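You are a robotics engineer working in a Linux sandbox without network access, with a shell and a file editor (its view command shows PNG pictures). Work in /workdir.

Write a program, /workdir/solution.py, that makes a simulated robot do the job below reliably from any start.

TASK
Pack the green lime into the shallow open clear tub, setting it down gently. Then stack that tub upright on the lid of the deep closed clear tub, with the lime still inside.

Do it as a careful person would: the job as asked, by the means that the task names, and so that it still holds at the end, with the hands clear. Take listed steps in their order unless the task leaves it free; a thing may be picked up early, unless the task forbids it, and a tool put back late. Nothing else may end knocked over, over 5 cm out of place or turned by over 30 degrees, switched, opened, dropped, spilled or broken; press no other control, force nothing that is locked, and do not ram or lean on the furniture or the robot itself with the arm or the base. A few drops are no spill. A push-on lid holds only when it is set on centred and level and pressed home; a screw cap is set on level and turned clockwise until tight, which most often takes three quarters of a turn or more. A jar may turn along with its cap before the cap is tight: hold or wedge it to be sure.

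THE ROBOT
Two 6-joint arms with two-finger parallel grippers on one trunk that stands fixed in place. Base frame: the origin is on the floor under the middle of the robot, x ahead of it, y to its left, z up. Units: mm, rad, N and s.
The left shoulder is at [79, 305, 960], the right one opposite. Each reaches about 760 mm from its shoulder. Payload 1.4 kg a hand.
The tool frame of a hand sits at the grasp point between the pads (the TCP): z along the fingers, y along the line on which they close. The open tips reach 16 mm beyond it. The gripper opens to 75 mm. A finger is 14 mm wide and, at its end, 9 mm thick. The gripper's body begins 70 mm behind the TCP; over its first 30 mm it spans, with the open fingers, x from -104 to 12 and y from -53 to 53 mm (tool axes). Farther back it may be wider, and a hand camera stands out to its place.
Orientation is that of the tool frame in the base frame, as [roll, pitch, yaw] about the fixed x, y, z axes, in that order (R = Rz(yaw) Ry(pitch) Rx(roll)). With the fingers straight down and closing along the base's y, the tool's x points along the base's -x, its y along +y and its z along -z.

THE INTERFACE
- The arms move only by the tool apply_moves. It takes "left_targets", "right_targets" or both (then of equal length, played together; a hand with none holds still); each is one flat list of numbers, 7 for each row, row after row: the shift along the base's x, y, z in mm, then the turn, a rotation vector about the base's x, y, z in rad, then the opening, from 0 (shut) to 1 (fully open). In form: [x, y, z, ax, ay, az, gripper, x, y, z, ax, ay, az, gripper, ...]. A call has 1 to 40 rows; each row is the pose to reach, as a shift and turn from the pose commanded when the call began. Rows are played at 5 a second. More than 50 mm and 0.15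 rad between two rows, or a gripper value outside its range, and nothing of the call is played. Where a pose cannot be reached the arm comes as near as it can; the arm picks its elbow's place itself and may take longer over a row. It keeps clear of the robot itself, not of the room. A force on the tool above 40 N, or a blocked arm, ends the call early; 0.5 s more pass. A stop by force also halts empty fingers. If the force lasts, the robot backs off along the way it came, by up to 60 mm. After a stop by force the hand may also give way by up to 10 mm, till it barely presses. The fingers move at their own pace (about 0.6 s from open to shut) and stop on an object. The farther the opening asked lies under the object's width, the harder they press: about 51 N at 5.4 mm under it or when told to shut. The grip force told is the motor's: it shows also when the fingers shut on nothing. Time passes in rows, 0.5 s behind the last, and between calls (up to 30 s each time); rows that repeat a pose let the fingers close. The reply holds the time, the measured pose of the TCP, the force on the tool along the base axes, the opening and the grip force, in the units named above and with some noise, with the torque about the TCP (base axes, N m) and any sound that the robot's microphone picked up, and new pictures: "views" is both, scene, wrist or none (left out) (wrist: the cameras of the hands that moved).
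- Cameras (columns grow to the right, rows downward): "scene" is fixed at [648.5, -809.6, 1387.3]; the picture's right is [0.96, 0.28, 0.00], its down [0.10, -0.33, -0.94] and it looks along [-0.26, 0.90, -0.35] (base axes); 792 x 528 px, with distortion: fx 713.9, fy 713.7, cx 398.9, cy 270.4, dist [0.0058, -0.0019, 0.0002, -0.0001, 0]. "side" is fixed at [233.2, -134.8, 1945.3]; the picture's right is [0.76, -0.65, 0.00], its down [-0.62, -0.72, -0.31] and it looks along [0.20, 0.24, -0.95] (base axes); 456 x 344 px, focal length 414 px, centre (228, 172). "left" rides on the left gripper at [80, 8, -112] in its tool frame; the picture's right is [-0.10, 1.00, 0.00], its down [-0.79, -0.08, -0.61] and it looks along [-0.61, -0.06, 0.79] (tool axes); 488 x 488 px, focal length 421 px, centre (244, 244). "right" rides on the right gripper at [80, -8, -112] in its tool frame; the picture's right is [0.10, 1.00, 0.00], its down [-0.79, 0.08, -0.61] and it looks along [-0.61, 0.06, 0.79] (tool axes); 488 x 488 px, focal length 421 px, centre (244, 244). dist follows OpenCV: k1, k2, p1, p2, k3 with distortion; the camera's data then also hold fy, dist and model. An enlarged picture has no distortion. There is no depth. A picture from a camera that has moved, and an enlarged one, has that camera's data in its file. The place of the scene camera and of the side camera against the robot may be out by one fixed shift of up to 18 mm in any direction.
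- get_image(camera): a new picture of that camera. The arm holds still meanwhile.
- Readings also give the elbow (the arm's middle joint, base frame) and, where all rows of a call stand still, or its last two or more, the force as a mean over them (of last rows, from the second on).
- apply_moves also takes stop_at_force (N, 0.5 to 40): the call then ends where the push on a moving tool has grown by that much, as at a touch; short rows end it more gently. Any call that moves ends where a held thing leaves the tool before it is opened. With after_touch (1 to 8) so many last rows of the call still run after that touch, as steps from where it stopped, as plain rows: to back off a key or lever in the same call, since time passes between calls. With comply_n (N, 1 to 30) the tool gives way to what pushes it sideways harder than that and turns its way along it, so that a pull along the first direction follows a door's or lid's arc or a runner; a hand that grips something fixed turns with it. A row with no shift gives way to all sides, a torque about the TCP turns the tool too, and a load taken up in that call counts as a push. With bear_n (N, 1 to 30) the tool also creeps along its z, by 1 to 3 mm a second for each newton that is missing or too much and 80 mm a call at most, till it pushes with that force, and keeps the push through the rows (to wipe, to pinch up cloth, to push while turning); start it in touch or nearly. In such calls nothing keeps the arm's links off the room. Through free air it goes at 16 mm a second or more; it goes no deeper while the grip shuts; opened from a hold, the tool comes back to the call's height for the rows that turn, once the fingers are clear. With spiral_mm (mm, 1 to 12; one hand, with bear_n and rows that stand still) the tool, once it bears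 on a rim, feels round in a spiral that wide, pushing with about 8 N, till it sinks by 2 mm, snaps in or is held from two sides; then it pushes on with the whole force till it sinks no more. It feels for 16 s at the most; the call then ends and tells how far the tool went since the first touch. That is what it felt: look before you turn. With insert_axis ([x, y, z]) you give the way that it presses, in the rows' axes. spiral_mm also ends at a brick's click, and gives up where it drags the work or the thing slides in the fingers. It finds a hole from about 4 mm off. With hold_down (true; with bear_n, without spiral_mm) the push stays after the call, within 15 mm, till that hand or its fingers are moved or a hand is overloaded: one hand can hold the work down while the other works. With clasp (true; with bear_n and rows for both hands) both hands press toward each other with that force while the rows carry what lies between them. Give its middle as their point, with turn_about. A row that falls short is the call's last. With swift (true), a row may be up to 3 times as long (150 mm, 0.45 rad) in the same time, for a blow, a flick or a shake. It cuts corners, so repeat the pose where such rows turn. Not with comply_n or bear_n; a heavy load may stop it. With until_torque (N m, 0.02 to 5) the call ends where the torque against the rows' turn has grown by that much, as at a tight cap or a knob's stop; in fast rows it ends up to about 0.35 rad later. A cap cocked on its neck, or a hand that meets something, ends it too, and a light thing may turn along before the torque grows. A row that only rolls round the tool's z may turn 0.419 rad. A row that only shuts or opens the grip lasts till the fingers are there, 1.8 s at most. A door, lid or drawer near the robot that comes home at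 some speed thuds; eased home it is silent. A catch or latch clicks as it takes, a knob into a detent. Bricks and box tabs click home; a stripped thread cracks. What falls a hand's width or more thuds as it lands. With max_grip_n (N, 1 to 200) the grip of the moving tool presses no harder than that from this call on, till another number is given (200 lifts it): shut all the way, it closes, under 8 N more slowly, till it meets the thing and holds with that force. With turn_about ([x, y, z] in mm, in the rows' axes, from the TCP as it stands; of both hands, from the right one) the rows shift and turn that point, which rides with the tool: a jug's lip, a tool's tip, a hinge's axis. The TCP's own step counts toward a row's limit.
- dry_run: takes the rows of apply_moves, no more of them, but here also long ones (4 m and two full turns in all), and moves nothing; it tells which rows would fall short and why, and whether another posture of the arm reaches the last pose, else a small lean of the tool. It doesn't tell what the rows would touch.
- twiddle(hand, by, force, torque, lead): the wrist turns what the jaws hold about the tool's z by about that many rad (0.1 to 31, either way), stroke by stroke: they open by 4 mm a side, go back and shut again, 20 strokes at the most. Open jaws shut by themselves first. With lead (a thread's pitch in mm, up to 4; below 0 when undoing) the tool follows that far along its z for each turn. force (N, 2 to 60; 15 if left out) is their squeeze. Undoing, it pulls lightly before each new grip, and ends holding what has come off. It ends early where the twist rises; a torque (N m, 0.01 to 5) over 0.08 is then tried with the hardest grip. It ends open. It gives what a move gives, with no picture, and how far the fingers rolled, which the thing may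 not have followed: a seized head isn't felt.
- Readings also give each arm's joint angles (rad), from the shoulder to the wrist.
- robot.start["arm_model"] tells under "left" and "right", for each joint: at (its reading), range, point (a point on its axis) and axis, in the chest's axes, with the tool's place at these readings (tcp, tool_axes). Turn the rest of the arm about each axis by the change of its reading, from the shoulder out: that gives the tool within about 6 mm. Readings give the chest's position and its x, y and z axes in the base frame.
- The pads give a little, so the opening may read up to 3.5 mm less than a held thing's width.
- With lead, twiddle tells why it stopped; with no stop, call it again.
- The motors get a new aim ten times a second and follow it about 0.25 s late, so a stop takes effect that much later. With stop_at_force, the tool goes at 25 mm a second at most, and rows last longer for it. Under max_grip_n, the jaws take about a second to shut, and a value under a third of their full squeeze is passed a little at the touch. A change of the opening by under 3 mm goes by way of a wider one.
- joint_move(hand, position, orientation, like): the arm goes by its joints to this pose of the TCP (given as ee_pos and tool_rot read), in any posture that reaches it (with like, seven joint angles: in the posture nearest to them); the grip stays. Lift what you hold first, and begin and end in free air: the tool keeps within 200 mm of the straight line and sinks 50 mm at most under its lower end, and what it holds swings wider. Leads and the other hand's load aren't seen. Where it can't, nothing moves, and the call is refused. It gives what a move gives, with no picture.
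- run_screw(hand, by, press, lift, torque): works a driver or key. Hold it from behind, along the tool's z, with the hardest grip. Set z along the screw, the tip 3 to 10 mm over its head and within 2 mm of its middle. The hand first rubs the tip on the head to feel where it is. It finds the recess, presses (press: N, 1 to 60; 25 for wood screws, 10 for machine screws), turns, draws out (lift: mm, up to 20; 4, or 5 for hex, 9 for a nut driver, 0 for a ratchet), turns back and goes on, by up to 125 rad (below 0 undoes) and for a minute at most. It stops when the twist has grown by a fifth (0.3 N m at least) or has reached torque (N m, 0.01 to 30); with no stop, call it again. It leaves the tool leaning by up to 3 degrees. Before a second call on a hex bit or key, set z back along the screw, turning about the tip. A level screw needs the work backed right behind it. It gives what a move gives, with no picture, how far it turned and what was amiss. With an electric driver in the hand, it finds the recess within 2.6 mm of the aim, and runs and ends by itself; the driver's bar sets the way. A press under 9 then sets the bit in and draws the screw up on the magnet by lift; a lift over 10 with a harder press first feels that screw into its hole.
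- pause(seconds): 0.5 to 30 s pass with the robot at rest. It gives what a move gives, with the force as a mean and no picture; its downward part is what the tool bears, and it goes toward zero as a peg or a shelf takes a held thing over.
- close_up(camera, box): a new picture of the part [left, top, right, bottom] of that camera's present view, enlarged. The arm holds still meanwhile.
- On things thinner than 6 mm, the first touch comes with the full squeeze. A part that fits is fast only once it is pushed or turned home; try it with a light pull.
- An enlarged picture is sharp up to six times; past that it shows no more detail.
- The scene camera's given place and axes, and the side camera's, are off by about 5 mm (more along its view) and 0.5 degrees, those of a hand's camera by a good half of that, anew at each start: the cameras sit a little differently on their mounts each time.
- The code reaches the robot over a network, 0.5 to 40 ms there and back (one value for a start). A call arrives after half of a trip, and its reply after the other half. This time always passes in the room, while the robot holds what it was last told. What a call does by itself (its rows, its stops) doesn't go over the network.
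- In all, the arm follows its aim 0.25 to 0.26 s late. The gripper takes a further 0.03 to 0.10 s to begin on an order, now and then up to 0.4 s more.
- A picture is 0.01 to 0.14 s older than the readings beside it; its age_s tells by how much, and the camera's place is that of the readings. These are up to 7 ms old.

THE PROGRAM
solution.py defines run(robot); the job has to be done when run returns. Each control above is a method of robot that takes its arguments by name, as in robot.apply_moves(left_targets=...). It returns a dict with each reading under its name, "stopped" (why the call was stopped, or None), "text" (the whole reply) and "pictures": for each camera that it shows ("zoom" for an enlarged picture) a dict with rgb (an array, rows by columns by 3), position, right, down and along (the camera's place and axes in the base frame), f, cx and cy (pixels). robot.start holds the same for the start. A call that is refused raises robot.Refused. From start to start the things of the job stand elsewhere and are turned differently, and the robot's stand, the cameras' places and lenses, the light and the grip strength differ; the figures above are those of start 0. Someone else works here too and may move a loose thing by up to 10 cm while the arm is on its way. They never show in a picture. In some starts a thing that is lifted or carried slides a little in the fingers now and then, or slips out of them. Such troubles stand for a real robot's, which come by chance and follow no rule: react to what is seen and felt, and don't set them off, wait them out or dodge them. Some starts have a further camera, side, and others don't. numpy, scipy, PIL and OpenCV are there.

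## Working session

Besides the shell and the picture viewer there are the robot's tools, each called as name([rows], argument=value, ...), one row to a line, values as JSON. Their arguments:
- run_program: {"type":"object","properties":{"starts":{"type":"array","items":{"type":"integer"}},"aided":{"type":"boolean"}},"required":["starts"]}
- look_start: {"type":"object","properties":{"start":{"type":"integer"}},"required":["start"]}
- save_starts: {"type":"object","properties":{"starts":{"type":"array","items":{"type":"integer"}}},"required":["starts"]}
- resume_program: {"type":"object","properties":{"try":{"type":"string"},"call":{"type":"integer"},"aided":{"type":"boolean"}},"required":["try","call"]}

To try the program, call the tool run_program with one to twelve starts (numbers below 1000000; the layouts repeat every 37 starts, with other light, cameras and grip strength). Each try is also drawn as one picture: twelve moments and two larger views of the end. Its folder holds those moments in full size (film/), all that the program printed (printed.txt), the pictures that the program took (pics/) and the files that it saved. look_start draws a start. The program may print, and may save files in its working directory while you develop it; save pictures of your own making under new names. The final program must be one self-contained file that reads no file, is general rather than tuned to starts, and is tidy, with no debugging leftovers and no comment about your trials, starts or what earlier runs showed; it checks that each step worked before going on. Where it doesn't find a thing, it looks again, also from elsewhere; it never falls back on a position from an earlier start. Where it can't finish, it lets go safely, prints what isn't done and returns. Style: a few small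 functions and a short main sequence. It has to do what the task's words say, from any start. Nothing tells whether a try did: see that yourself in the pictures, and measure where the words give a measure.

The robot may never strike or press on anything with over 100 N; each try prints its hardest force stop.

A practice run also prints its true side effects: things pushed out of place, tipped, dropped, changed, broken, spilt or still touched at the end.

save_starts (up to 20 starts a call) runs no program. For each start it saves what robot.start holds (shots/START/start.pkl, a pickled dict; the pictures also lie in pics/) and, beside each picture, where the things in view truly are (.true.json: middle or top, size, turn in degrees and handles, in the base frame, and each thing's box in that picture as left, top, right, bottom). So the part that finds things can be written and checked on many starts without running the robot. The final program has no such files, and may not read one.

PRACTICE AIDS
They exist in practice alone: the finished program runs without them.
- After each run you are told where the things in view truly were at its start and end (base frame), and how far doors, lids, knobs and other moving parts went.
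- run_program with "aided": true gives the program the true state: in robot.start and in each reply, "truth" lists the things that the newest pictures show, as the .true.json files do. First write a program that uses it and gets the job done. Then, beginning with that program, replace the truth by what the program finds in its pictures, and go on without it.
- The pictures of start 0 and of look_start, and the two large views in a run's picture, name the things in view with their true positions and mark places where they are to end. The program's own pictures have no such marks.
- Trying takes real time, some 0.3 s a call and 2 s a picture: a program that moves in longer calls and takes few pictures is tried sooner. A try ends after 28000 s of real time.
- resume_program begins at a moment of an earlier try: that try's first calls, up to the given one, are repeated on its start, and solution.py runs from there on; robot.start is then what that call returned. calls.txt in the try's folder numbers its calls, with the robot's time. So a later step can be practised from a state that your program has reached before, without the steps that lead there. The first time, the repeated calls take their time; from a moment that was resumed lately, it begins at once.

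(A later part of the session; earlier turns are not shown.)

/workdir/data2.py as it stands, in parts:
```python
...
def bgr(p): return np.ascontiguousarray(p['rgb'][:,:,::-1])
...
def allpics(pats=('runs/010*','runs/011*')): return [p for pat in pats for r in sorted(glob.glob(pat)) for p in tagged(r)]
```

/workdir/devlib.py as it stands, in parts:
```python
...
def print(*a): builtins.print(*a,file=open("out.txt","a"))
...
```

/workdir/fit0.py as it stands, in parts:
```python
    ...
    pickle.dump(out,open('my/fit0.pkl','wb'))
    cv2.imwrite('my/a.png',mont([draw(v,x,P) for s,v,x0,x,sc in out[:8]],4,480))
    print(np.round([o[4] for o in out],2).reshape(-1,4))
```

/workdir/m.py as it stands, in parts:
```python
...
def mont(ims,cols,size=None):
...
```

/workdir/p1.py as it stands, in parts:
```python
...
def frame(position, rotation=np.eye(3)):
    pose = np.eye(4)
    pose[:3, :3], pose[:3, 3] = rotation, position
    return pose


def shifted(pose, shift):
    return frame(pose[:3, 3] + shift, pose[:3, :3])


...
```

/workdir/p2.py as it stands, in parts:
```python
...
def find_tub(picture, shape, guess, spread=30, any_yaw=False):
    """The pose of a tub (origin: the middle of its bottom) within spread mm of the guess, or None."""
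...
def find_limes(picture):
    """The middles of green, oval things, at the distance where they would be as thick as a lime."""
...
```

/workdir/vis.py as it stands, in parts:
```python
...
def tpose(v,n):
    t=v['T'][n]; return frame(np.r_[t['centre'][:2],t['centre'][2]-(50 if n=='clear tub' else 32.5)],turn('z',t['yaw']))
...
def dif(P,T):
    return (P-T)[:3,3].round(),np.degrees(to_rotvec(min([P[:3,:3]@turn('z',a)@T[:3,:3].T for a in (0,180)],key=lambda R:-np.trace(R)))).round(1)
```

```bash
cd /workdir; cat p2.py; echo ------------; cat p3.py
```

```text
# ---------------------------------------------------------------- seeing

TUB_HALF = np.array([88.0, 81.0])      # both tubs, over the rim
LIME_WIDTH = 47.0
DIRECTIONS = np.arange(24) * np.pi / 12


def ring(inset, radius, height):
    """Points and tangents of a rounded rectangle that lies so far inside a tub's rim."""
    points, tangents = [], []
    along, arc = np.linspace(-0.9, 0.9, 10), np.exp(1j * np.radians([11, 34, 56, 79]))
    for side in range(4):
        a, b = np.roll(TUB_HALF, side) - inset - radius
        points += list(np.r_[a + radius + 1j * b * along, a + 1j * b + radius * arc] * 1j ** side)
        tangents += list(np.r_[0 * along + 1j, 1j * arc] * 1j ** side)
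    return np.array([[(p.real, p.imag, height) for p in points], [(t.real, t.imag, 0) for t in tangents]])


class Shallow:
    """The open tub shows as four bright lines."""
    name, samples, least_score = 'shallow tub', 224, 0.0
    rings = np.hstack([ring(0.7, 28.5, 64.2), ring(10.6, 26, 64.6), ring(10.9, 25.5, 49.4), ring(18.7, 23.6, 2.5)])

    @classmethod
    def outline(cls, eye):
        return cls.rings

    @staticmethod
    def edges(rgb, scale):
        sigma = max(0.8, 0.85 * scale)
        grey = cv2.GaussianBlur(np.log(rgb.mean(2) + 15), (0, 0), sigma)
        xx, xy, yy = (cv2.Sobel(grey, -1, *order) * sigma ** 2 / 4 for order in ((2, 0), (1, 1), (0, 2)))
        across = [-(np.sin(a) ** 2 * xx - np.sin(2 * a) * xy + np.cos(a) ** 2 * yy) for a in DIRECTIONS]
        ridge = np.maximum([c - 2 * np.abs(xx + yy + c) for c in across], 0, dtype=np.float32)
        return ridge / (ridge + 0.03)


class Deep:
    """The closed tub is milky: its silhouette is bluer than what lies behind it."""
    name, samples, least_score = 'deep tub', 128, 0.0
    lid, neck, foot = ring(0, 37, 100), ring(14.4, 23, 89), ring(20.6, 23, 7)

    @classmethod
    def outline(cls, eye):
        def facing(loop):
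            return np.cross(eye - loop[0], loop[1])[:, 2] > 0

        def bearing(loop):
            return np.angle(((loop[0] - eye) @ [1, 1j, 0]) / (-eye @ [1, 1j, 0]))

        body, lid = bearing(cls.neck), bearing(cls.lid)
        parts = [cls.lid[:, ~facing(cls.lid) | (lid < body.min()) | (lid > body.max())], cls.foot[:, facing(cls.foot)]]
        for corner, sense in ((body.argmin(), 1), (body.argmax(), -1)):
            wall = cls.neck[0, corner] - cls.foot[0, corner]
            parts.append([cls.foot[0, corner] + np.outer(np.linspace(0.1, 0.7, 8), wall), [sense * unit(wall)] * 8])
        return np.hstack(parts)

    @staticmethod
    def edges(rgb, scale):
        sigma = max(1.2, 1.3 * scale)
        tint = cv2.GaussianBlur(np.log((rgb[..., 2] + 15) / (rgb[..., 0] + 15)), (0, 0), sigma)
        x, y = (cv2.Sobel(tint, -1, *order) * sigma / 8 for order in ((1, 0), (0, 1)))
        step = np.maximum([np.sin(a) * x - np.cos(a) * y - 1.5 * np.abs(np.cos(a) * x + np.sin(a) * y)
                           for a in DIRECTIONS], 0, dtype=np.float32)
        return step / (step + 0.02)


def project(picture, points):
    """Pixels, as complex numbers."""
    x, y, depth = np.moveaxis((points - picture['position']) @ np.transpose(
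        [picture['right'], picture['down'], picture['along']]), -1, 0)
    return picture['cx'] + 1j * picture['cy'] + picture['f'] * (x + 1j * y) / np.maximum(depth, 1)


def sample(maps, pixels, directions):
    """The edge strength at the pixels for lines that run in these directions; none outside the picture."""
    layer = np.rint(np.angle(directions) * 12 / np.pi).astype(int) % 24
    row, column = (np.clip(np.rint(v).astype(int), 0, n - 1) for v, n in zip((pixels.imag, pixels.real), maps.shape[1:]))
    return maps[layer, row, column]


def fit_outlines(picture, shape, maps, poses, scale):
    """Pull the outline onto the nearest edges from each of the poses; return (score, pose), the best first."""
    outlines = [shape.outline(apply(np.linalg.inv(pose), picture['position'])) for pose in poses]
    outlines = np.array([line[:, np.linspace(0, line.shape[1] - 1, shape.samples).astype(int)] for line in outlines])
    poses, offsets = np.array(poses), np.linspace(-2.5, 2.5, 21)
    axes = np.array([picture['right'], picture['down'], picture['along']])
    for reach in (4, 4, 3, 3, 2, 2, 1.5, 1.5, 1, 1):
        levers, tangents = np.einsum('nij,nkpj->knpi', poses[:, :3, :3], outlines)
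        points = levers + poses[:, None, :3, 3]
        pixels = project(picture, points)
        along = project(picture, points + tangents) - pixels
        normal = 1j * along / np.maximum(np.abs(along), 1e-9)
        strength = sample(maps, pixels[..., None] + normal[..., None] * offsets * reach * scale, along[..., None])
        pull = strength ** 2 * np.exp(-offsets ** 2 / 2)
        weight = pull.max(-1, keepdims=True)
        peak = pull * (pull > 0.7 * weight) + 1e-9
        miss = reach * (peak @ offsets) / peak.sum(-1)
        outward = ((pixels - picture['cx'] - 1j * picture['cy']) * normal.conj()).real / picture['f']
        depth = np.maximum((points - picture['position']) @ axes[2], 1)
        slope = np.stack([normal.real, normal.imag, -outward], -1) @ axes * (picture['f'] / scale / depth)[..., None]
        jacobian = np.concatenate([slope, np.cross(levers, slope) / 100], -1)
        weighted = (weight * jacobian).swapaxes(1, 2)
        step = np.linalg.solve(weighted @ jacobian + 0.004 * np.eye(6), weighted @ miss[..., None])[..., 0]
        poses[:, :3, 3] += step[:, :3]
        poses[:, :3, :3] = from_rotvec(step[:, 3:] / 100) @ poses[:, :3, :3]
    return sorted(zip(strength[..., 10].mean(1), poses), key=lambda fit: -fit[0])


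def likely_poses(picture, shape, maps, guess, spread, yaws, scale):
    """The places on a grid round the guess where the outline lies near most edges."""
    kernel = np.ones((2 * int(2 * scale) + 1,) * 2)
    wide = np.array([cv2.GaussianBlur(cv2.dilate(layer, kernel), (0, 0), 2 * scale) for layer in maps])
    wide[:, [0, -1]] = wide[:, :, [0, -1]] = 0
    grid = np.arange(-spread, spread + 1, 8 if spread > 60 else 5)
    shifts = np.stack(np.meshgrid(grid, grid, np.linspace(-28, 28, 5 if spread > 60 else 11)), -1).reshape(-1, 3)
    found = []
    for yaw in yaws:
        pose = guess @ frame(np.zeros(3), turn('z', yaw))
        outline = shape.outline(apply(np.linalg.inv(pose), picture['position']))
        points, tangents = outline[:, ::outline.shape[1] // 55 or 1]
        pixels = project(picture, apply(pose, points) + shifts[:, None])
        scores = sample(wide, pixels, project(picture, apply(pose, points + tangents) + shifts[:, None]) - pixels).mean(1)
        for _ in range(10):
            best = scores.argmax()
            found.append((scores[best], shifted(pose, shifts[best])))
            scores[np.abs(pixels[:, ::8] - pixels[best, ::8]).max(1) < 6 * scale] = 0
    return [pose for _, pose in sorted(found, key=lambda place: -place[0])[:30]]


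def find_tub(picture, shape, guess, spread=30, any_yaw=False):
    """The pose of a tub (origin: the middle of its bottom) within spread mm of the guess, or None."""
    scale = picture['f'] / np.linalg.norm(guess[:3, 3] + 50 * UP - picture['position'])
    maps = shape.edges(picture['rgb'].astype(np.float32), scale)
    maps[:, [0, -1]] = maps[:, :, [0, -1]] = 0
    poses = likely_poses(picture, shape, maps, guess, spread, range(0, 90, 9) if any_yaw else (-5, 0, 5), scale)
    quarters = [frame(np.zeros(3), turn('z', yaw)) for yaw in ((0, 90) if any_yaw else (0,))]
    fits, random = [], np.random.default_rng(0)
    for _ in range(4):
        fits = fit_outlines(picture, shape, maps, [pose @ q for pose in poses for q in quarters], scale) + fits[:1]
        fits = [fit for fit in sorted(fits, key=lambda fit: -fit[0]) if fit[1][2, 2] > 0.8] or [(0, guess)]
        poses = [shifted(pose, random.normal(0, 10) * picture['along'])
                 @ frame(random.normal(0, 3, 3), from_rotvec(random.normal(0, 0.05, 3)))
                 for _, pose in fits[:1] * 12 + fits[1:7] * 3]
    find_tub.score = fits[0][0]
    return fits[0][1] if fits[0][0] > shape.least_score else None


def find_limes(picture):
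    """The middles of green, oval things, at the distance where they would be as thick as a lime."""
    rgb = cv2.GaussianBlur(picture['rgb'].astype(np.float32), (0, 0), 1)
    lit = np.log(rgb[rgb.mean(2) > 60] + 15)
    red, green, blue = np.moveaxis(np.log(rgb + 15) - 0.7 * np.median(lit - lit[:, 1:2], axis=0), -1, 0)
    limes = []
    for least in (0.9, 0.65, 0.45):
        mask = (green - blue > least) & (green - red > -0.02) & (red - blue > 0.4 * least) & (rgb[..., 1] > 25)
        mask = cv2.morphologyEx(mask.astype(np.uint8), cv2.MORPH_CLOSE, np.ones((7, 7)))
        for contour in cv2.findContours(mask, cv2.RETR_EXTERNAL, cv2.CHAIN_APPROX_NONE)[0]:
            area = cv2.contourArea(contour)
            if area < 400:
                continue
            rays = np.c_[(cv2.convexHull(contour)[:, 0] - [picture['cx'], picture['cy']]) / picture['f']]
            rays = np.c_[rays, np.ones(len(rays))] @ [picture['right'], picture['down'], picture['along']]
            sight = unit((rays / np.linalg.norm(rays, axis=1, keepdims=True)).mean(0))
            side = unit(np.cross(sight, picture['down']))
            across = np.array([side, np.cross(sight, side)])
            shape = cv2.moments((1000 * rays @ across.T / (rays @ sight)[:, None]).astype(np.float32))
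            thin, thick = 4 * np.sqrt(np.linalg.eigvalsh(np.array(
                [[shape['mu20'], shape['mu11']], [shape['mu11'], shape['mu02']]]) / shape['m00']))
            oval = shape['m00'] / (np.pi * thin * thick / 4)
            solid = area / cv2.contourArea(cv2.convexHull(contour))
            if thick < 1.45 * thin and oval > 0.985 and solid > 0.85:
                sight = unit(sight + np.array([shape['m10'], shape['m01']]) / shape['m00'] / 1000 @ across)
                limes.append(picture['position'] + sight * LIME_WIDTH / 2 / np.sin(np.arctan(thin / 2000)))
                find_limes.info.append((least,round(thick/thin,2),round(oval,3),round(solid,2)))
    return limes


------------
# ---------------------------------------------------------------- planning

TUB_HEIGHT, LID_HEIGHT = 65.0, 115.0   # the shallow tub; the deep one up to the handle of its lid
WALL_LEAN = 16                         # degrees: fingers leaning so across the wall hold the tub without sag
# Balls (x, y, z, radius in tool axes) that stand for the gripper's body, its camera and the wrist.
HAND = np.array([(x, y, -82, 14) for x in (0, -92) for y in (-42, 0, 42)]
                + [(30, 0, -128, 10), (55, 0, -126, 10), (86, 0, -124, 24), (-44, 0, -150, 45), (-44, 0, -220, 45)])
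FINGERS = np.array([(x, y, z, 12) for x, z in ((0, 4), (0, -35), (-35, -35)) for y in (-24, 24)])
TUB_SHELL = np.array([(x * (78 - inset), y * (71 - inset), z, 10) for inset, z in ((0, 55), (16, 10))
                      for x, y in ((1, 0), (1, .6), (.9, .9), (.6, 1), (0, 1)) for x in (x, -x) for y in (y, -y)])


def clearance(pose, balls, tub, height):
    """The least distance from balls that ride on the pose to the box round a tub."""
    local = apply(np.linalg.inv(tub) @ pose, balls[:, :3])
    outside = np.c_[np.abs(local[:, :2]) - TUB_HALF + 25, local[:, 2] - height]
    sideways = np.linalg.norm(np.maximum(outside[:, :2], 0), axis=1) - 25
    apart = np.hypot(np.maximum(sideways, 0), np.maximum(outside[:, 2], 0))
    return (apart - balls[:, 3]).min()


def wall_grips():
    """Tool poses, in the shallow tub's own axes, that pinch the middle of one of its walls."""
    for wall in range(4):
        rim = frame(np.zeros(3), turn('z', 90 * wall)) @ frame([0, TUB_HALF[1 - wall % 2] - 6, TUB_HEIGHT - 1])
        for azimuth in (0, 180):
            for tilt in range(-20, 60, 5):
                grip = rim @ frame(np.zeros(3), turn('x', -WALL_LEAN) @ pointing(azimuth, tilt))
                grip = grip @ frame([0, 0, 24 / np.cos(np.radians(tilt))])
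                if clearance(grip, HAND, np.eye(4), TUB_HEIGHT) > 3:
                    yield grip


def carry_route(tub, goal, pull):
    """Poses of the tub: just off the ground, high enough for the lid and pulled nearer, and over the goal."""
    height = max(goal[2, 3], tub[2, 3]) + 35 - tub[2, 3]
    return [shifted(tub, 35 * UP), shifted(tub, np.r_[pull, height]), shifted(goal, 35 * UP)]


def plan_carry(arm, tub, goals, deep):
    """The best grip and route to take the shallow tub to one of the goals, or None."""
    def margin(poses, joints=EASY_POSTURE):
        worst = 1.0
        for pose in poses:
            joints, room = arm.solve(pose, joints)
            free = min(clearance(pose, np.vstack([HAND, FINGERS]), deep, LID_HEIGHT),
                       (apply(pose, HAND[:, :3])[:, 2] - HAND[:, 3]).min() - COUNTER)
            worst = min(worst, room / 0.25, (free - 5) / 25)
            if worst < 0.1:
                break
        return worst

    plans = []
    for grip in wall_grips():
        pick = margin([tub @ grip, tub @ grip @ frame([0, 0, -70]), shifted(tub, 35 * UP) @ grip])
        for goal in goals if pick >= 0.1 else []:
            place = margin([goal @ grip, goal @ grip @ frame([0, 0, -60]), shifted(goal, 35 * UP) @ grip])
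            for pull in ((0, 0), (-30, 0), (-25, 25), (-60, 0), (-50, 50), (-90, 20)) if place >= 0.1 else []:
                route = carry_route(tub, goal, pull)
                way = between(route[0], route[1], 40) + between(route[1], route[2], 80)
                if min(clearance(pose, TUB_SHELL, deep, LID_HEIGHT) for pose in way) < 10:
                    continue
                room = min(pick, place, margin([pose @ grip for pose in way]))
                swing = np.linalg.norm(to_rotvec(goal[:3, :3] @ tub[:3, :3].T))
                if room >= 0.1:
                    hides_lime = (goal @ grip)[1, 3] < goal[1, 3]
                    plans.append((room - 0.15 * swing - np.hypot(*pull) / 300 - 0.3 * hides_lime, grip, route, goal))
                if room >= 0.6:
                    break
    return max(plans, key=lambda plan: plan[0]) if plans else None


def viewpoint(arm, target, distance, azimuth=None, tilt=50, off_axis=23):
    """A pose, high over the counter, from which the hand's camera sees the target clear of the fingers."""
    if azimuth is None:
        azimuth = heading(target - arm.points[0])
    options = [(a, t, r) for a in range(-40, 41, 10) for t in range(-10, 26, 5) for r in range(-60, 61, 20)]
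    for aside, flatter, roll in sorted(options, key=lambda o: abs(o[0]) + 1.5 * abs(o[1]) + abs(o[2]) / 5):
        sight = pointing(azimuth + aside, tilt + flatter)
        axes = sight @ turn('z', roll) @ turn('y', off_axis)
        pose = frame(target - distance * sight[:, 2] - axes @ [80, 0, -112], axes)
        if pose[2, 3] > COUNTER + 110 and pose[0, 3] > 250 and arm.solve(pose)[1] > 0.1:
            return pose
    raise Trouble(f'the {arm.side} hand cannot get a view')
```

```bash
cd /workdir; cat dev.py; echo ------------; cat e6.py; echo -----------; cat data2.py; echo ---------; cat vis.py; echo ------; cat m.py; echo -----; cat tp.py; echo ----; cat tv.py
```

```text
# ---- dev hooks
import pickle,builtins
np.set_printoptions(suppress=True,linewidth=200,precision=1)
def say(*a): builtins.print(*a,file=open("out.txt","a"))
LOG=[]; TRUTH={}
MODEL={'left': {'at': [-0.26913, 0.12479, 0.0, 2.0731, 0.94527, 1.57917, -0.2721], 'range': [[-2.58309, 3.01942], [-1.53589, 2.05949], [0.0, 0.0], [0.03491, 3.05433], [-1.53589, 1.53589], [0.03491, 3.10669], [-2.05949, 2.05949]], 'point': [[60.0, 300.0, -40.9], [79.3, 305.3, 0.0], [79.3, 305.3, 0.0], [111.0, 314.0, 261.9], [336.2, 376.1, 166.8], [374.1, 386.6, 92.7], [335.9, 376.4, 57.5]], 'axis': [[0.0, 0.0, -1.0], [-0.2659, 0.964, 0.0], [0.0, 0.0, 0.0], [-0.2659, 0.964, 0.0], [-0.2659, 0.964, 0.0], [0.964, 0.2659, -0.0015], [0.0037, -0.0077, 1.0]], 'slides': [False, False, False, False, False, False, False], 'tcp': [291.4, 377.5, -73.4], 'tool_axes': [[-1.0, 0.0029, 0.0037], [0.003, 1.0, 0.0077], [-0.0037, 0.0077, -1.0]]}, 'right': {'at': [-0.26983, 0.12846, 0.0, 2.07764, 0.93253, 1.57533, -0.28239], 'range': [[-2.58309, 3.01942], [-1.53589, 2.05949], [0.0, 0.0], [0.03491, 3.05433], [-1.53589, 1.53589], [0.03491, 3.10669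], [-2.05949, 2.05949]], 'point': [[60.0, -300.0, -40.9], [79.3, -305.3, 0.0], [79.3, -305.3, 0.0], [111.9, -314.3, 261.8], [336.2, -376.4, 164.7], [374.5, -387.0, 90.9], [336.5, -376.6, 55.4]], 'axis': [[0.0, 0.0, 1.0], [0.2665, 0.9638, 0.0], [0.0, 0.0, 0.0], [0.2665, 0.9638, 0.0], [0.2665, 0.9638, 0.0], [-0.9638, 0.2665, -0.0029], [0.0016, -0.0052, -1.0]], 'slides': [False, False, False, False, False, False, False], 'tcp': [292.7, -377.9, -75.6], 'tool_axes': [[-0.9999, -0.0127, -0.0016], [-0.0127, 0.9999, -0.0052], [0.0016, -0.0052, -1.0]]}}
class Spy:
    def __init__(s,r): s.r=r; s.start=dict(r.start); s.start.setdefault('arm_model',MODEL); s.Refused=r.Refused; s.note('start',{},r.start)
    def note(s,n,k,r):
        LOG.append((n,k,r))
        for t in r.get('truth',[]): TRUTH[t['name']]=t
    def __getattr__(s,n):
        def f(**k):
            r=getattr(s.r,n)(**k); s.note(n,k,r)
            if r.get('stopped') or 'reach' in r['text'] or 'sound' in r['text']: say('   #',len(LOG)-1,(r.get('stopped') or '')[:90],[l[:150] for l in r['text'].split('\n') if 'reach' in l or 'sound' in l])
            return r
        return f
def tr(n): return np.array(TRUTH[n]['centre'])
def show(tag,*names):
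    say(len(LOG)-1,tag,*[f"{n} {tr(n)} y{TRUTH[n].get('yaw')} t{TRUTH[n].get('tilt')} |" for n in names or ('lime','leaf tub')])
def run(robot):
    try: main(Spy(robot))
    finally: pickle.dump(LOG,open('log.pkl','wb'))
------------
def main(robot):
    left,right=Arm(robot,'left'),Arm(robot,'right')
    def see(tag):
        robot.get_image(camera='side'); show(tag)
    def pic(a,tag):
        r=robot.get_image(camera=a.side); LOG[-1][1]['tag']=tag
    def park(a): a.move(frame([300,1.1*a.points[0,1],1110],pointing(0,38)))
    def tubpose(n,z=900): return frame(np.r_[tr(n)[:2],z],turn('z',TRUTH[n]['yaw']))
    for a in (left,right):
        p=a.pose[:3,3]
        if p[2]<1000: a.move(frame([min(p[0],300),p[1],1020],pointing(heading(p-a.points[0]),14)))
        park(a)
    see('start')
    left.move(viewpoint(left,np.array([540,280,950.]),400)); pic(left,'survey deep')
    left.move(viewpoint(left,tr('clear tub')+20*UP,340)); pic(left,'deep'); park(left)
    right.move(viewpoint(right,np.array([540,0,930.]),400)); pic(right,'survey tub')
    right.move(viewpoint(right,np.array([540,-280,920.]),400)); pic(right,'survey lime')
    L=tr('lime'); C=tr('leaf tub')
    right.move(viewpoint(right,L,260)); pic(right,'lime')
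    P=right.reaching(L,30); right.move(P@frame([0,0,-60])); pic(right,'lime near'); L=tr('lime'); P=right.reaching(L,30); right.move(P,step=12); pic(right,'lime at')
    right.grip(0,7,max_grip_n=12); right.move(right.reaching(L+110*UP)); pic(right,'lime held'); C=tr('leaf tub')
    right.move(viewpoint(right,C,300,off_axis=18)); pic(right,'tub past lime'); C=tr('leaf tub')
    P=right.reaching(np.r_[C[:2],950],30); R=P[:3,:3]
    right.move(right.reaching(np.r_[C[:2],1010]-20*R[:,2]*[1,1,0])); pic(right,'tub hover'); right.move(P); see('over'); off=tr('lime')-right.pose[:3,3]
    right.move(frame(np.r_[C[:2],922]-off,R),step=5); see(f'touch {right.pose[2,3]-922+off[2]:.1f}')
    right.grip(75,8); see('open')
    right.move(right.reaching(np.r_[C[:2],1020]-40*R[:,2])); right.move(viewpoint(right,C,320)); pic(right,'tub with lime'); park(right)
    left.move(viewpoint(left,tr('leaf tub'),300)); pic(left,'tub left')
    tub,deep=tubpose('leaf tub'),tubpose('clear tub')
    _,grip,route,goal=plan_carry(left,tub,[deep@frame([0,0,115],turn('z',90*k)) for k in range(4)],deep)
    G=tub@grip; pre=G@frame([0,0,-70]); left.opening=.55
    left.move(left.reaching(np.r_[pre[:2,3],1060]),pre); pic(left,'pregrasp'); left.move(G,step=12); left.grip(0); see(f'grip {left.gap}')
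    left.move(route[0]@grip,step=8); see(f'lift {left.gap}'); pic(left,'lifted')
    left.move(route[1]@grip,route[2]@grip,step=18); see(f'over {left.gap}')
    right.move(viewpoint(right,deep[:3,3]+100*UP,470,90,65)); pic(right,'observe')
    robot.close_up(camera='right',box=[70,0,410,340])
    for dx in DX[int(tr('tub lid')[0]+tr('tub lid')[1])//50%2]:
        see('before')
        com=tr('leaf tub')*.67+tr('lime')*.33
        P=shifted(left.pose,np.r_[(deep[:3,3]-com)[:2]+[dx,0],1047.5+6-tr('leaf tub')[2]]); left.move(P); see('hover'); pic(right,'observe low'); robot.close_up(camera='right',box=[70,0,410,340])
        com=tr('leaf tub')*.67+tr('lime')*.33
        P=shifted(P,np.r_[(deep[:3,3]-com)[:2]+[dx,0],1047.5-5-tr('leaf tub')[2]]); left.move(P,step=4); see(f'down {dx} lag {left.pose[2,3]-P[2,3]:.1f}')
        left.grip(38,8); see('released'); pic(right,'released'); robot.close_up(camera='right',box=[70,0,410,340])
        if TRUTH['leaf tub']['tilt']>3: break
    left.move(left.pose@frame([0,0,-70]),step=12); park(left); see('end'); pic(right,'end')
DX=[(0,),(0,)]
-----------
import pickle,glob,numpy as np,cv2
from m import mont
def bgr(p): return np.ascontiguousarray(p['rgb'][:,:,::-1])
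def tagged(run):
    log=pickle.load(open(f'{run}/log.pkl','rb')); T={}; out=[]; tag=None
    for i,(n,k,r) in enumerate(log):
        for t in r.get('truth',[]): T[t['name']]=t
        if 'left_ee_pos' in r: last=r
        if 'tag' in k or n=='close_up':
            tag=k.get('tag',tag); p=dict(list(r['pictures'].values())[0]); p.update(tag=tag+(' zoom' if n=='close_up' else ''),T=dict(T),run=run,call=i,cam=k['camera'],reply={a:b for a,b in last.items() if a not in('pictures','truth')}); out.append(p)
    return out
def allpics(pats=('runs/010*','runs/011*')): return [p for pat in pats for r in sorted(glob.glob(pat)) for p in tagged(r)]
---------
from tp import *
from data2 import *
def tpose(v,n):
    t=v['T'][n]; return frame(np.r_[t['centre'][:2],t['centre'][2]-(50 if n=='clear tub' else 32.5)],turn('z',t['yaw']))
def draw(v,items,sc=1.5):
    im=cv2.resize(bgr(v),None,fx=sc,fy=sc,interpolation=cv2.INTER_CUBIC)
    for shape,pose in items:
        P,T=shape.outline(apply(np.linalg.inv(pose),v['position']))
        for u in project(v,apply(pose,P)): cv2.circle(im,(int((u.real+.5)*sc*8-4),int((u.imag+.5)*sc*8-4)),9,(0,0,255),-1,cv2.LINE_AA,3)
    return im
def dif(P,T):
    return (P-T)[:3,3].round(),np.degrees(to_rotvec(min([P[:3,:3]@turn('z',a)@T[:3,:3].T for a in (0,180)],key=lambda R:-np.trace(R)))).round(1)
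------
import sys,cv2,numpy as np
def mont(ims,cols,size=None):
    ims=[cv2.imread(i) if isinstance(i,str) else i for i in ims]
    if size: ims=[cv2.resize(i,None,fx=size/max(i.shape[:2]),fy=size/max(i.shape[:2]),interpolation=cv2.INTER_AREA if size<max(i.shape[:2]) else cv2.INTER_CUBIC) for i in ims]
    H=max(i.shape[0] for i in ims);W=max(i.shape[1] for i in ims)
    out=np.zeros((H*((len(ims)+cols-1)//cols),W*cols,3),np.uint8)
    for k,i in enumerate(ims):
        if i.ndim==2: i=np.dstack([i]*3)
        out[k//cols*H:k//cols*H+i.shape[0],k%cols*W:k%cols*W+i.shape[1]]=i
    return out
if __name__=='__main__':
    cv2.imwrite(sys.argv[1],mont(sys.argv[4:],int(sys.argv[2]),int(sys.argv[3])))
-----
import pickle,glob,json,time,types,sys
exec(open('p1.py').read()+open('p2.py').read()+open('p3.py').read())
np.set_printoptions(suppress=True,linewidth=200,precision=1)
def truth(s):
    T={}
    for f in glob.glob(f'shots/{s}/pics/*.true.json'):
        j=json.load(open(f)); j=j if isinstance(j,list) else j.get('things',j)
        for t in j: T[t['name']]=t
    return T
if __name__=='__main__':
  for s in range(37):
    T=truth(s); st=pickle.load(open(f'shots/{s}/start.pkl','rb')); left=Arm(types.SimpleNamespace(start=st),'left')
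    tub=frame(np.r_[T['leaf tub']['centre'][:2],900],turn('z',T['leaf tub']['yaw'])); deep=frame(np.r_[T['clear tub']['centre'][:2],900],turn('z',-90))
    t0=time.time(); p=plan_carry(left,tub,[deep@frame([0,0,115],turn('z',90*k)) for k in range(4)],deep)
    if p is None: print(s,None); continue
    sc,g,route,goal=p; G=goal@g
    print(s,round(sc,2),'grip at goal',(G-goal)[:3,3].round(),'tilt',round(np.degrees(np.arccos(-G[2,2]))),'az',round(heading(G[:3,2])),'pull',(route[1]-tub)[:2,3],'swing',np.degrees(to_rotvec(goal[:3,:3]@tub[:3,:3].T))[2].round(),round(time.time()-t0,1))
----
from tp import *
st=pickle.load(open(f'shots/0/start.pkl','rb')); left,right=[Arm(types.SimpleNamespace(start=st),h) for h in('left','right')]
def d(arm,t,*a,**k):
    t=np.array(t,float)
    try: P=viewpoint(arm,t,*a,**k)
    except Trouble: print(t,None); return
    c=apply(P,np.array([80,0,-112.])); v=t-c
    print(arm.side,t,a,'tcp',P[:3,3].round(),'cam',c.round(),'az',round(heading(v)),'tilt',round(np.degrees(np.arccos(-unit(v)[2]))),arm.solve(P)[0])
for D in [(490,230),(490,330),(590,230),(590,330)]:
    for dist in (420,500): d(right,[*D,1000],dist,90,65)
for D in [(490,230),(590,330)]: d(left,[*D,970],330)
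d(left,[540,280,950],450,tilt=40)
d(right,[540,-280,920],450,tilt=40)
d(right,[540,0,920],450,tilt=40)
for C in [(465,92),(602,27),(531,-163)]:
    d(left,[*C,930],300); d(right,[*C,930],300,off_axis=19)
```

View /workdir/start0/pics/000_scene.png

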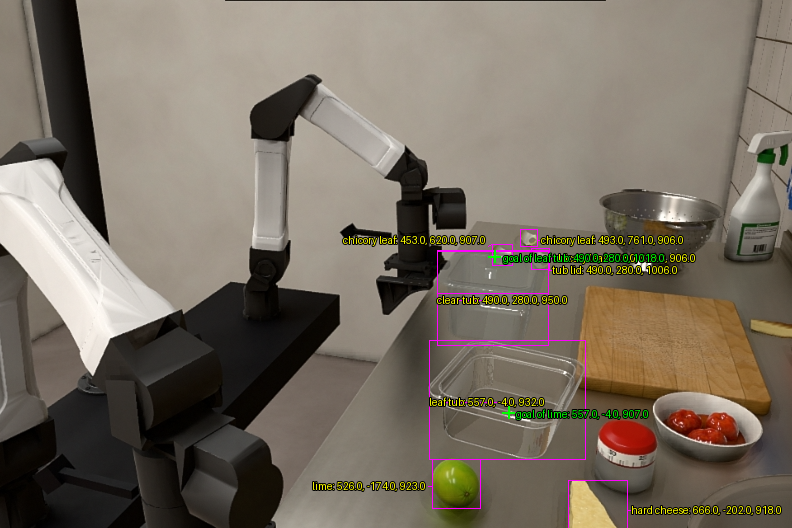

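```bash
cd /workdir; cat > a1.py <<'E'
from vis import *
P=allpics()
runs=sorted({p['run'] for p in P}); print(runs)
r=runs[2]
ims=[]
for p in P:
    if p['run']==r:
        im=bgr(p); im=cv2.resize(im,(400,400)); cv2.putText(im,p['tag'],(5,390),0,.7,(0,0,255),2); ims.append(im)
cv2.imwrite('my/a.png',mont(ims[:20],5))
E
python a1.py
```

```text
['runs/010_start0', 'runs/010_start1', 'runs/010_start8', 'runs/010_start9', 'runs/011_start10', 'runs/011_start11', 'runs/011_start12', 'runs/011_start13', 'runs/011_start2', 'runs/011_start3', 'runs/011_start4', 'runs/011_start5']
```

View /workdir/my/a.png

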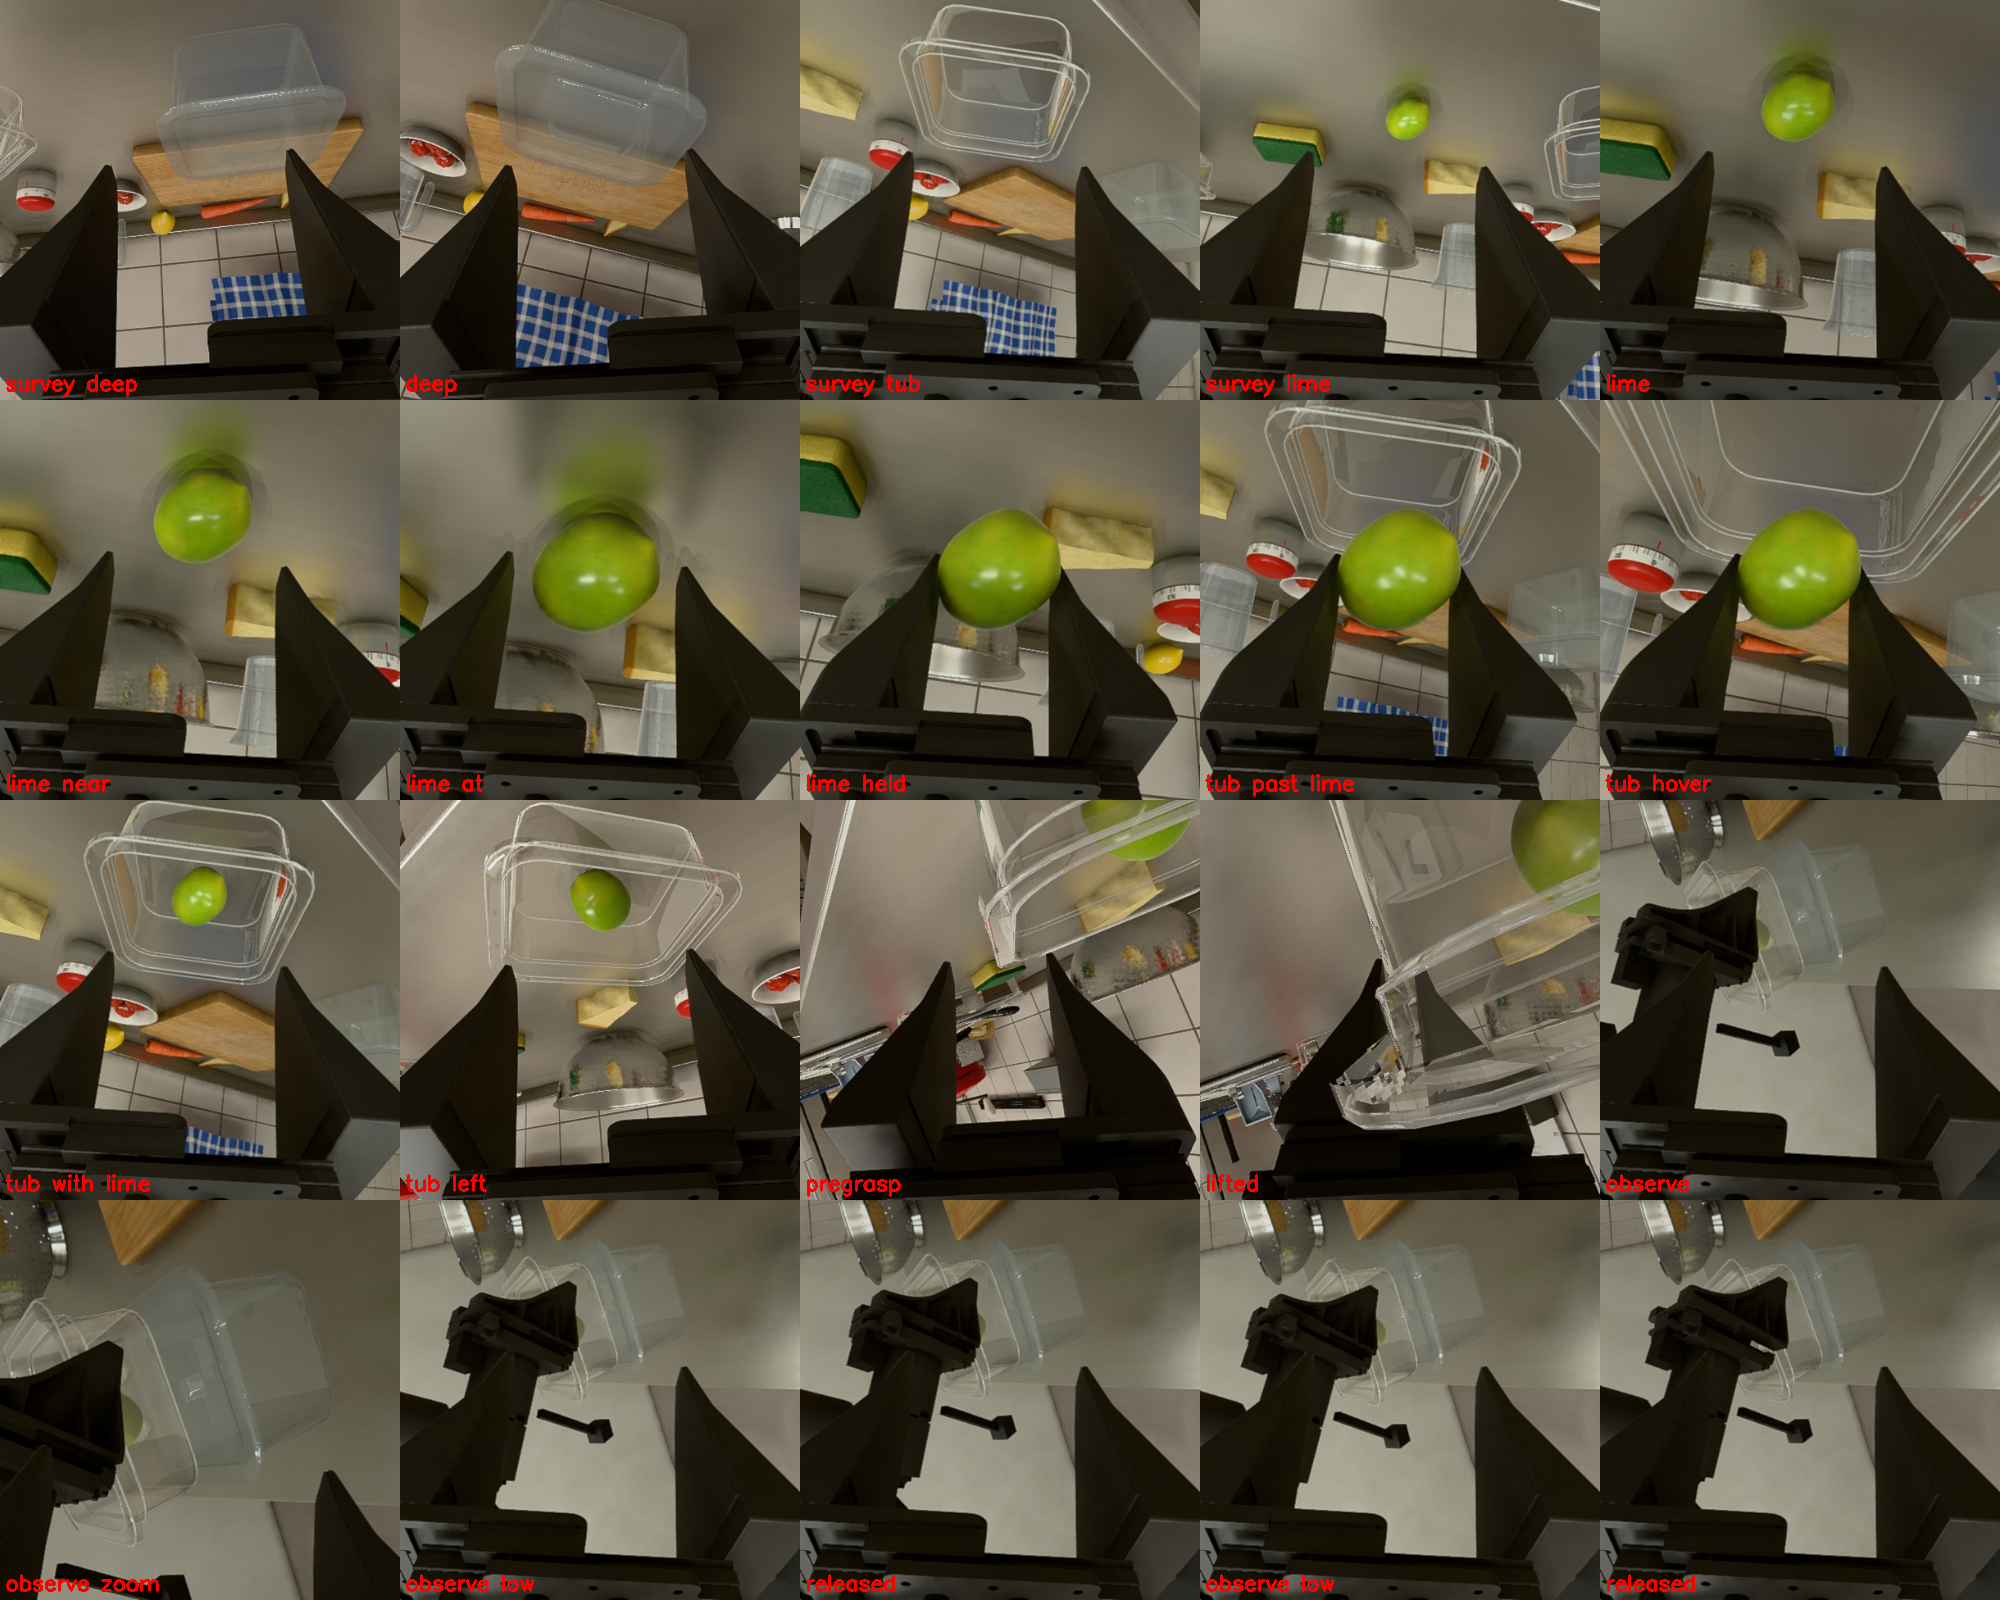

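```bash
cd /workdir; cat > a2.py <<'E'
from vis import *
import sys
P=allpics()
find_limes.info=[]
rng=np.random.default_rng(1)
for tag,shape,name,g,sp,ay in [('survey deep',Deep,'clear tub',(540,280),120,True),('survey tub',Shallow,'leaf tub',(540,0),160,True),('deep',Deep,'clear tub',None,30,False),('tub past lime',Shallow,'leaf tub',None,110,True),('tub with lime',Shallow,'leaf tub',None,30,False),('tub left',Shallow,'leaf tub',None,110,True)]:
    if tag not in sys.argv[1:]: continue
    print(tag)
    for p in P:
        if p['tag']!=tag: continue
        T=tpose(p,name); G=frame([*g,900]) if g else shifted(T,np.r_[rng.uniform(-sp*.6,sp*.6,2),0])
        t0=time.time(); F=find_tub(p,shape,G,sp,ay); print(p['run'][5:],T[:2,3],round(find_tub.score,2),*dif(F,T),round(time.time()-t0,1))
E
(python a2.py 'survey deep' 'deep' 'tub left' > my/o1.txt &  python a2.py 'survey tub' 'tub past lime' 'tub with lime' > my/o2.txt; wait); cat my/o1.txt my/o2.txt
```

```text
survey deep
010_start0 [490. 280.] 0.47 [ -9.  -2. -14.] [-2.3  2.3  3.8] 2.2
010_start1 [540. 280.] 0.48 [ -4.   2. -10.] [-0.6  3.5  2. ] 1.8
010_start8 [540. 330.] 0.52 [  3. -12.  -9.] [-1.3  2.5 -0.8] 1.8
010_start9 [590. 230.] 0.42 [ -1.   5. -11.] [ 3.  -0.4 -1.4] 1.8
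011_start10 [540. 230.] 0.42 [16. -8. 26.] [-0.4 -5.9 -2. ] 1.9
011_start11 [540. 280.] 0.43 [ 6. -1. 16.] [ 0.1 -3.2 -0.1] 1.8
011_start12 [590. 280.] 0.51 [ 9. -2. 16.] [-2.  -2.1  1.6] 1.7
011_start13 [540. 280.] 0.41 [19. -6. 10.] [ 2.  -3.7  1.5] 1.7
011_start2 [590. 280.] 0.5 [22. -6. 21.] [-1.9 -2.   0.6] 1.8
011_start3 [540. 330.] 0.5 [ 3. 12. -7.] [ 3.2  2.8 -0.9] 1.7
011_start4 [590. 280.] 0.49 [ 2. -6.  3.] [-0.4  1.  -0.4] 2.4
011_start5 [540. 230.] 0.45 [10. 12. -4.] [ 2.2 -1.6  0.8] 2.2
deep
010_start0 [490. 280.] 0.49 [ -9.  -1. -13.] [-1.9  2.2  3.8] 0.6
010_start1 [540. 280.] 0.44 [-6. -1. -8.] [-1.2  1.5  2.2] 0.6
010_start8 [540. 330.] 0.56 [  3. -12.  -3.] [-2.2 -0.3 -0.3] 0.6
010_start9 [590. 230.] 0.5 [ 1.  5. -5.] [ 2.5 -0.9 -2. ] 0.6
011_start10 [540. 230.] 0.51 [18. -3. 21.] [ 0.4 -5.9 -0.9] 0.6
011_start11 [540. 280.] 0.53 [ 7.  3. 12.] [ 0.5 -3.2  0.3] 0.6
011_start12 [590. 280.] 0.53 [ 6. -2. 12.] [-2.2 -3.5  1.4] 0.6
011_start13 [540. 280.] 0.5 [ 8.  1. 12.] [ 0.9 -3.5 -0.5] 0.6
011_start2 [590. 280.] 0.52 [18. -4. 16.] [-2.1 -3.8  0.6] 0.6
011_start3 [540. 330.] 0.51 [ -3.  10. -12.] [ 2.7  0.1 -0.5] 0.6
011_start4 [590. 280.] 0.49 [-0. -5.  2.] [-0.7 -1.5 -0.5] 0.6
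011_start5 [540. 230.] 0.5 [ 9. 10. -5.] [ 1.9 -1.3  0.4] 0.6
tub left
010_start0 [557. -10.] 0.52 [ -7.   4. -10.] [-1.1  4.2  3.2] 1.9
010_start1 [519. -52.] 0.41 [-4.  6. -6.] [0.4 1.7 2.1] 1.9
010_start8 [519. -14.] 0.6 [-5. -4. -4.] [-1.5  2.2 -1.2] 1.9
010_start9 [522.  22.] 0.5 [ 2.  3. -2.] [ 2.5 -0.9 -1.7] 1.8
011_start10 [520.  -1.] 0.5 [  4. -21.  21.] [-3.2 -3.9 -2.5] 1.9
011_start11 [ 497. -121.] 0.48 [ -2. -13.  14.] [-2.  -2.1  0.3] 1.9
011_start12 [544.   3.] 0.54 [ -2. -10.  12.] [-3.6 -1.4  1.2] 1.9
011_start13 [533.  75.] 0.57 [  2. -11.  12.] [-1.  -2.6 -1.3] 1.9
011_start2 [ 561. -111.] 0.5 [  7. -12.  16.] [-3.4 -1.6  0.5] 1.9
011_start3 [540. -37.] 0.53 [ 4.  5. -7.] [ 2.3 -0.8 -1.6] 1.9
011_start4 [581.  16.] 0.52 [-5. -5.  4.] [-1.4 -0.2 -0.3] 2.1
011_start5 [482. -53.] 0.53 [11. -1. -0.] [ 1.6 -2.   0. ] 1.8
survey tub
010_start0 [557.  -4.] 0.72 [1. 4. 3.] [-3.5 -3.   5.8] 2.7
010_start1 [517. -55.] 0.66 [ 8. 21. 23.] [ 2.7 -3.7  1.2] 2.7
010_start8 [519. -14.] 0.72 [ -5.   1. -13.] [ 2.7  4.2 -3.3] 2.6
010_start9 [522.  22.] 0.74 [ 3. -4. -7.] [ 0.   1.7 -2.6] 2.5
011_start10 [522.   4.] 0.71 [ 8. 13. 14.] [ 1.2 -2.3  1.8] 3.1
011_start11 [ 496. -121.] 0.5 [ 5. 18.  8.] [ 1.5 -1.9  1.4] 2.5
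011_start12 [545.   2.] 0.74 [ -6.   2. -14.] [ 0.8  2.8 -0.1] 2.4
011_start13 [533.  76.] 0.59 [ 4. 14. 13.] [ 1.7 -1.4  0.2] 3.1
011_start2 [ 561. -111.] 0.56 [-8.  5. -6.] [ 1.9  1.5 -1.1] 2.8
011_start3 [540. -37.] 0.7 [14. -6.  2.] [-1.6 -1.3  0.8] 2.5
011_start4 [581.  16.] 0.71 [ -2. -10. -21.] [ 0.5  3.7 -1.9] 3.1
011_start5 [482. -53.] 0.63 [-2.  2.  2.] [ 0.7  0.3 -0.4] 2.4
tub past lime
010_start0 [557.  -4.] 0.53 [ 3. -3.  3.] [-3.7 -3.1  5.7] 1.8
010_start1 [517. -55.] 0.54 [ 9. 15. 20.] [ 2.2 -4.   1. ] 1.8
010_start8 [519. -14.] 0.57 [ -3.   1. -10.] [ 2.8  4.1 -3.6] 1.8
010_start9 [522.  22.] 0.58 [ 2. -1. -4.] [-0.   1.5 -2.8] 2.0
011_start10 [522.   4.] 0.54 [ 8. 11. 12.] [ 1.4 -2.4  1.5] 2.0
011_start11 [ 496. -121.] 0.57 [ 5. 13. 10.] [ 0.9 -2.1  1.3] 2.1
011_start12 [545.   2.] 0.56 [-4.  2. -9.] [ 0.9  2.5 -0.2] 2.3
011_start13 [533.  76.] 0.57 [ 2. 15.  9.] [ 2.2 -1.3  0. ] 1.8
011_start2 [ 561. -111.] 0.54 [-3.  5. -1.] [ 2.   0.9 -1.1] 2.0
011_start3 [540. -37.] 0.62 [13. -6.  2.] [-1.7 -1.4  0.6] 1.9
011_start4 [581.  16.] 0.56 [ -0.  -5. -13.] [ 0.8  3.5 -1.9] 2.0
011_start5 [482. -53.] 0.55 [-1.  1.  3.] [ 0.6  0.2 -0.5] 1.8
tub with lime
010_start0 [557. -10.] 0.73 [2. 1. 4.] [-3.1 -3.   5.7] 0.9
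010_start1 [519. -52.] 0.71 [-6.  9. -3.] [ 1.  -1.   1.4] 0.8
010_start8 [519. -14.] 0.75 [ -3.  -0. -10.] [ 2.6  4.  -3.8] 0.8
010_start9 [522.  22.] 0.76 [ 3. -3. -5.] [-0.1  1.3 -1.9] 0.9
011_start10 [520.  -1.] 0.66 [ 8. 13. 11.] [ 1.5 -2.2  1.3] 0.9
011_start11 [ 497. -121.] 0.67 [ 5. 14.  9.] [ 1.  -2.   1.4] 0.9
011_start12 [544.   3.] 0.72 [ -5.   1. -10.] [ 1.   2.7 -0.6] 0.9
011_start13 [533.  75.] 0.65 [ 3. 14. 11.] [ 2.1 -1.5  0.1] 1.1
011_start2 [ 561. -111.] 0.7 [-3.  3. -2.] [ 2.   0.9 -1.3] 0.9
011_start3 [540. -37.] 0.74 [13. -7.  0.] [-1.8 -1.2  0.8] 1.3
011_start4 [581.  16.] 0.71 [ -0.  -7. -14.] [ 0.7  3.5 -2. ] 1.3
011_start5 [482. -53.] 0.76 [-1.  1.  3.] [ 0.5  0.3 -0.6] 1.0
```

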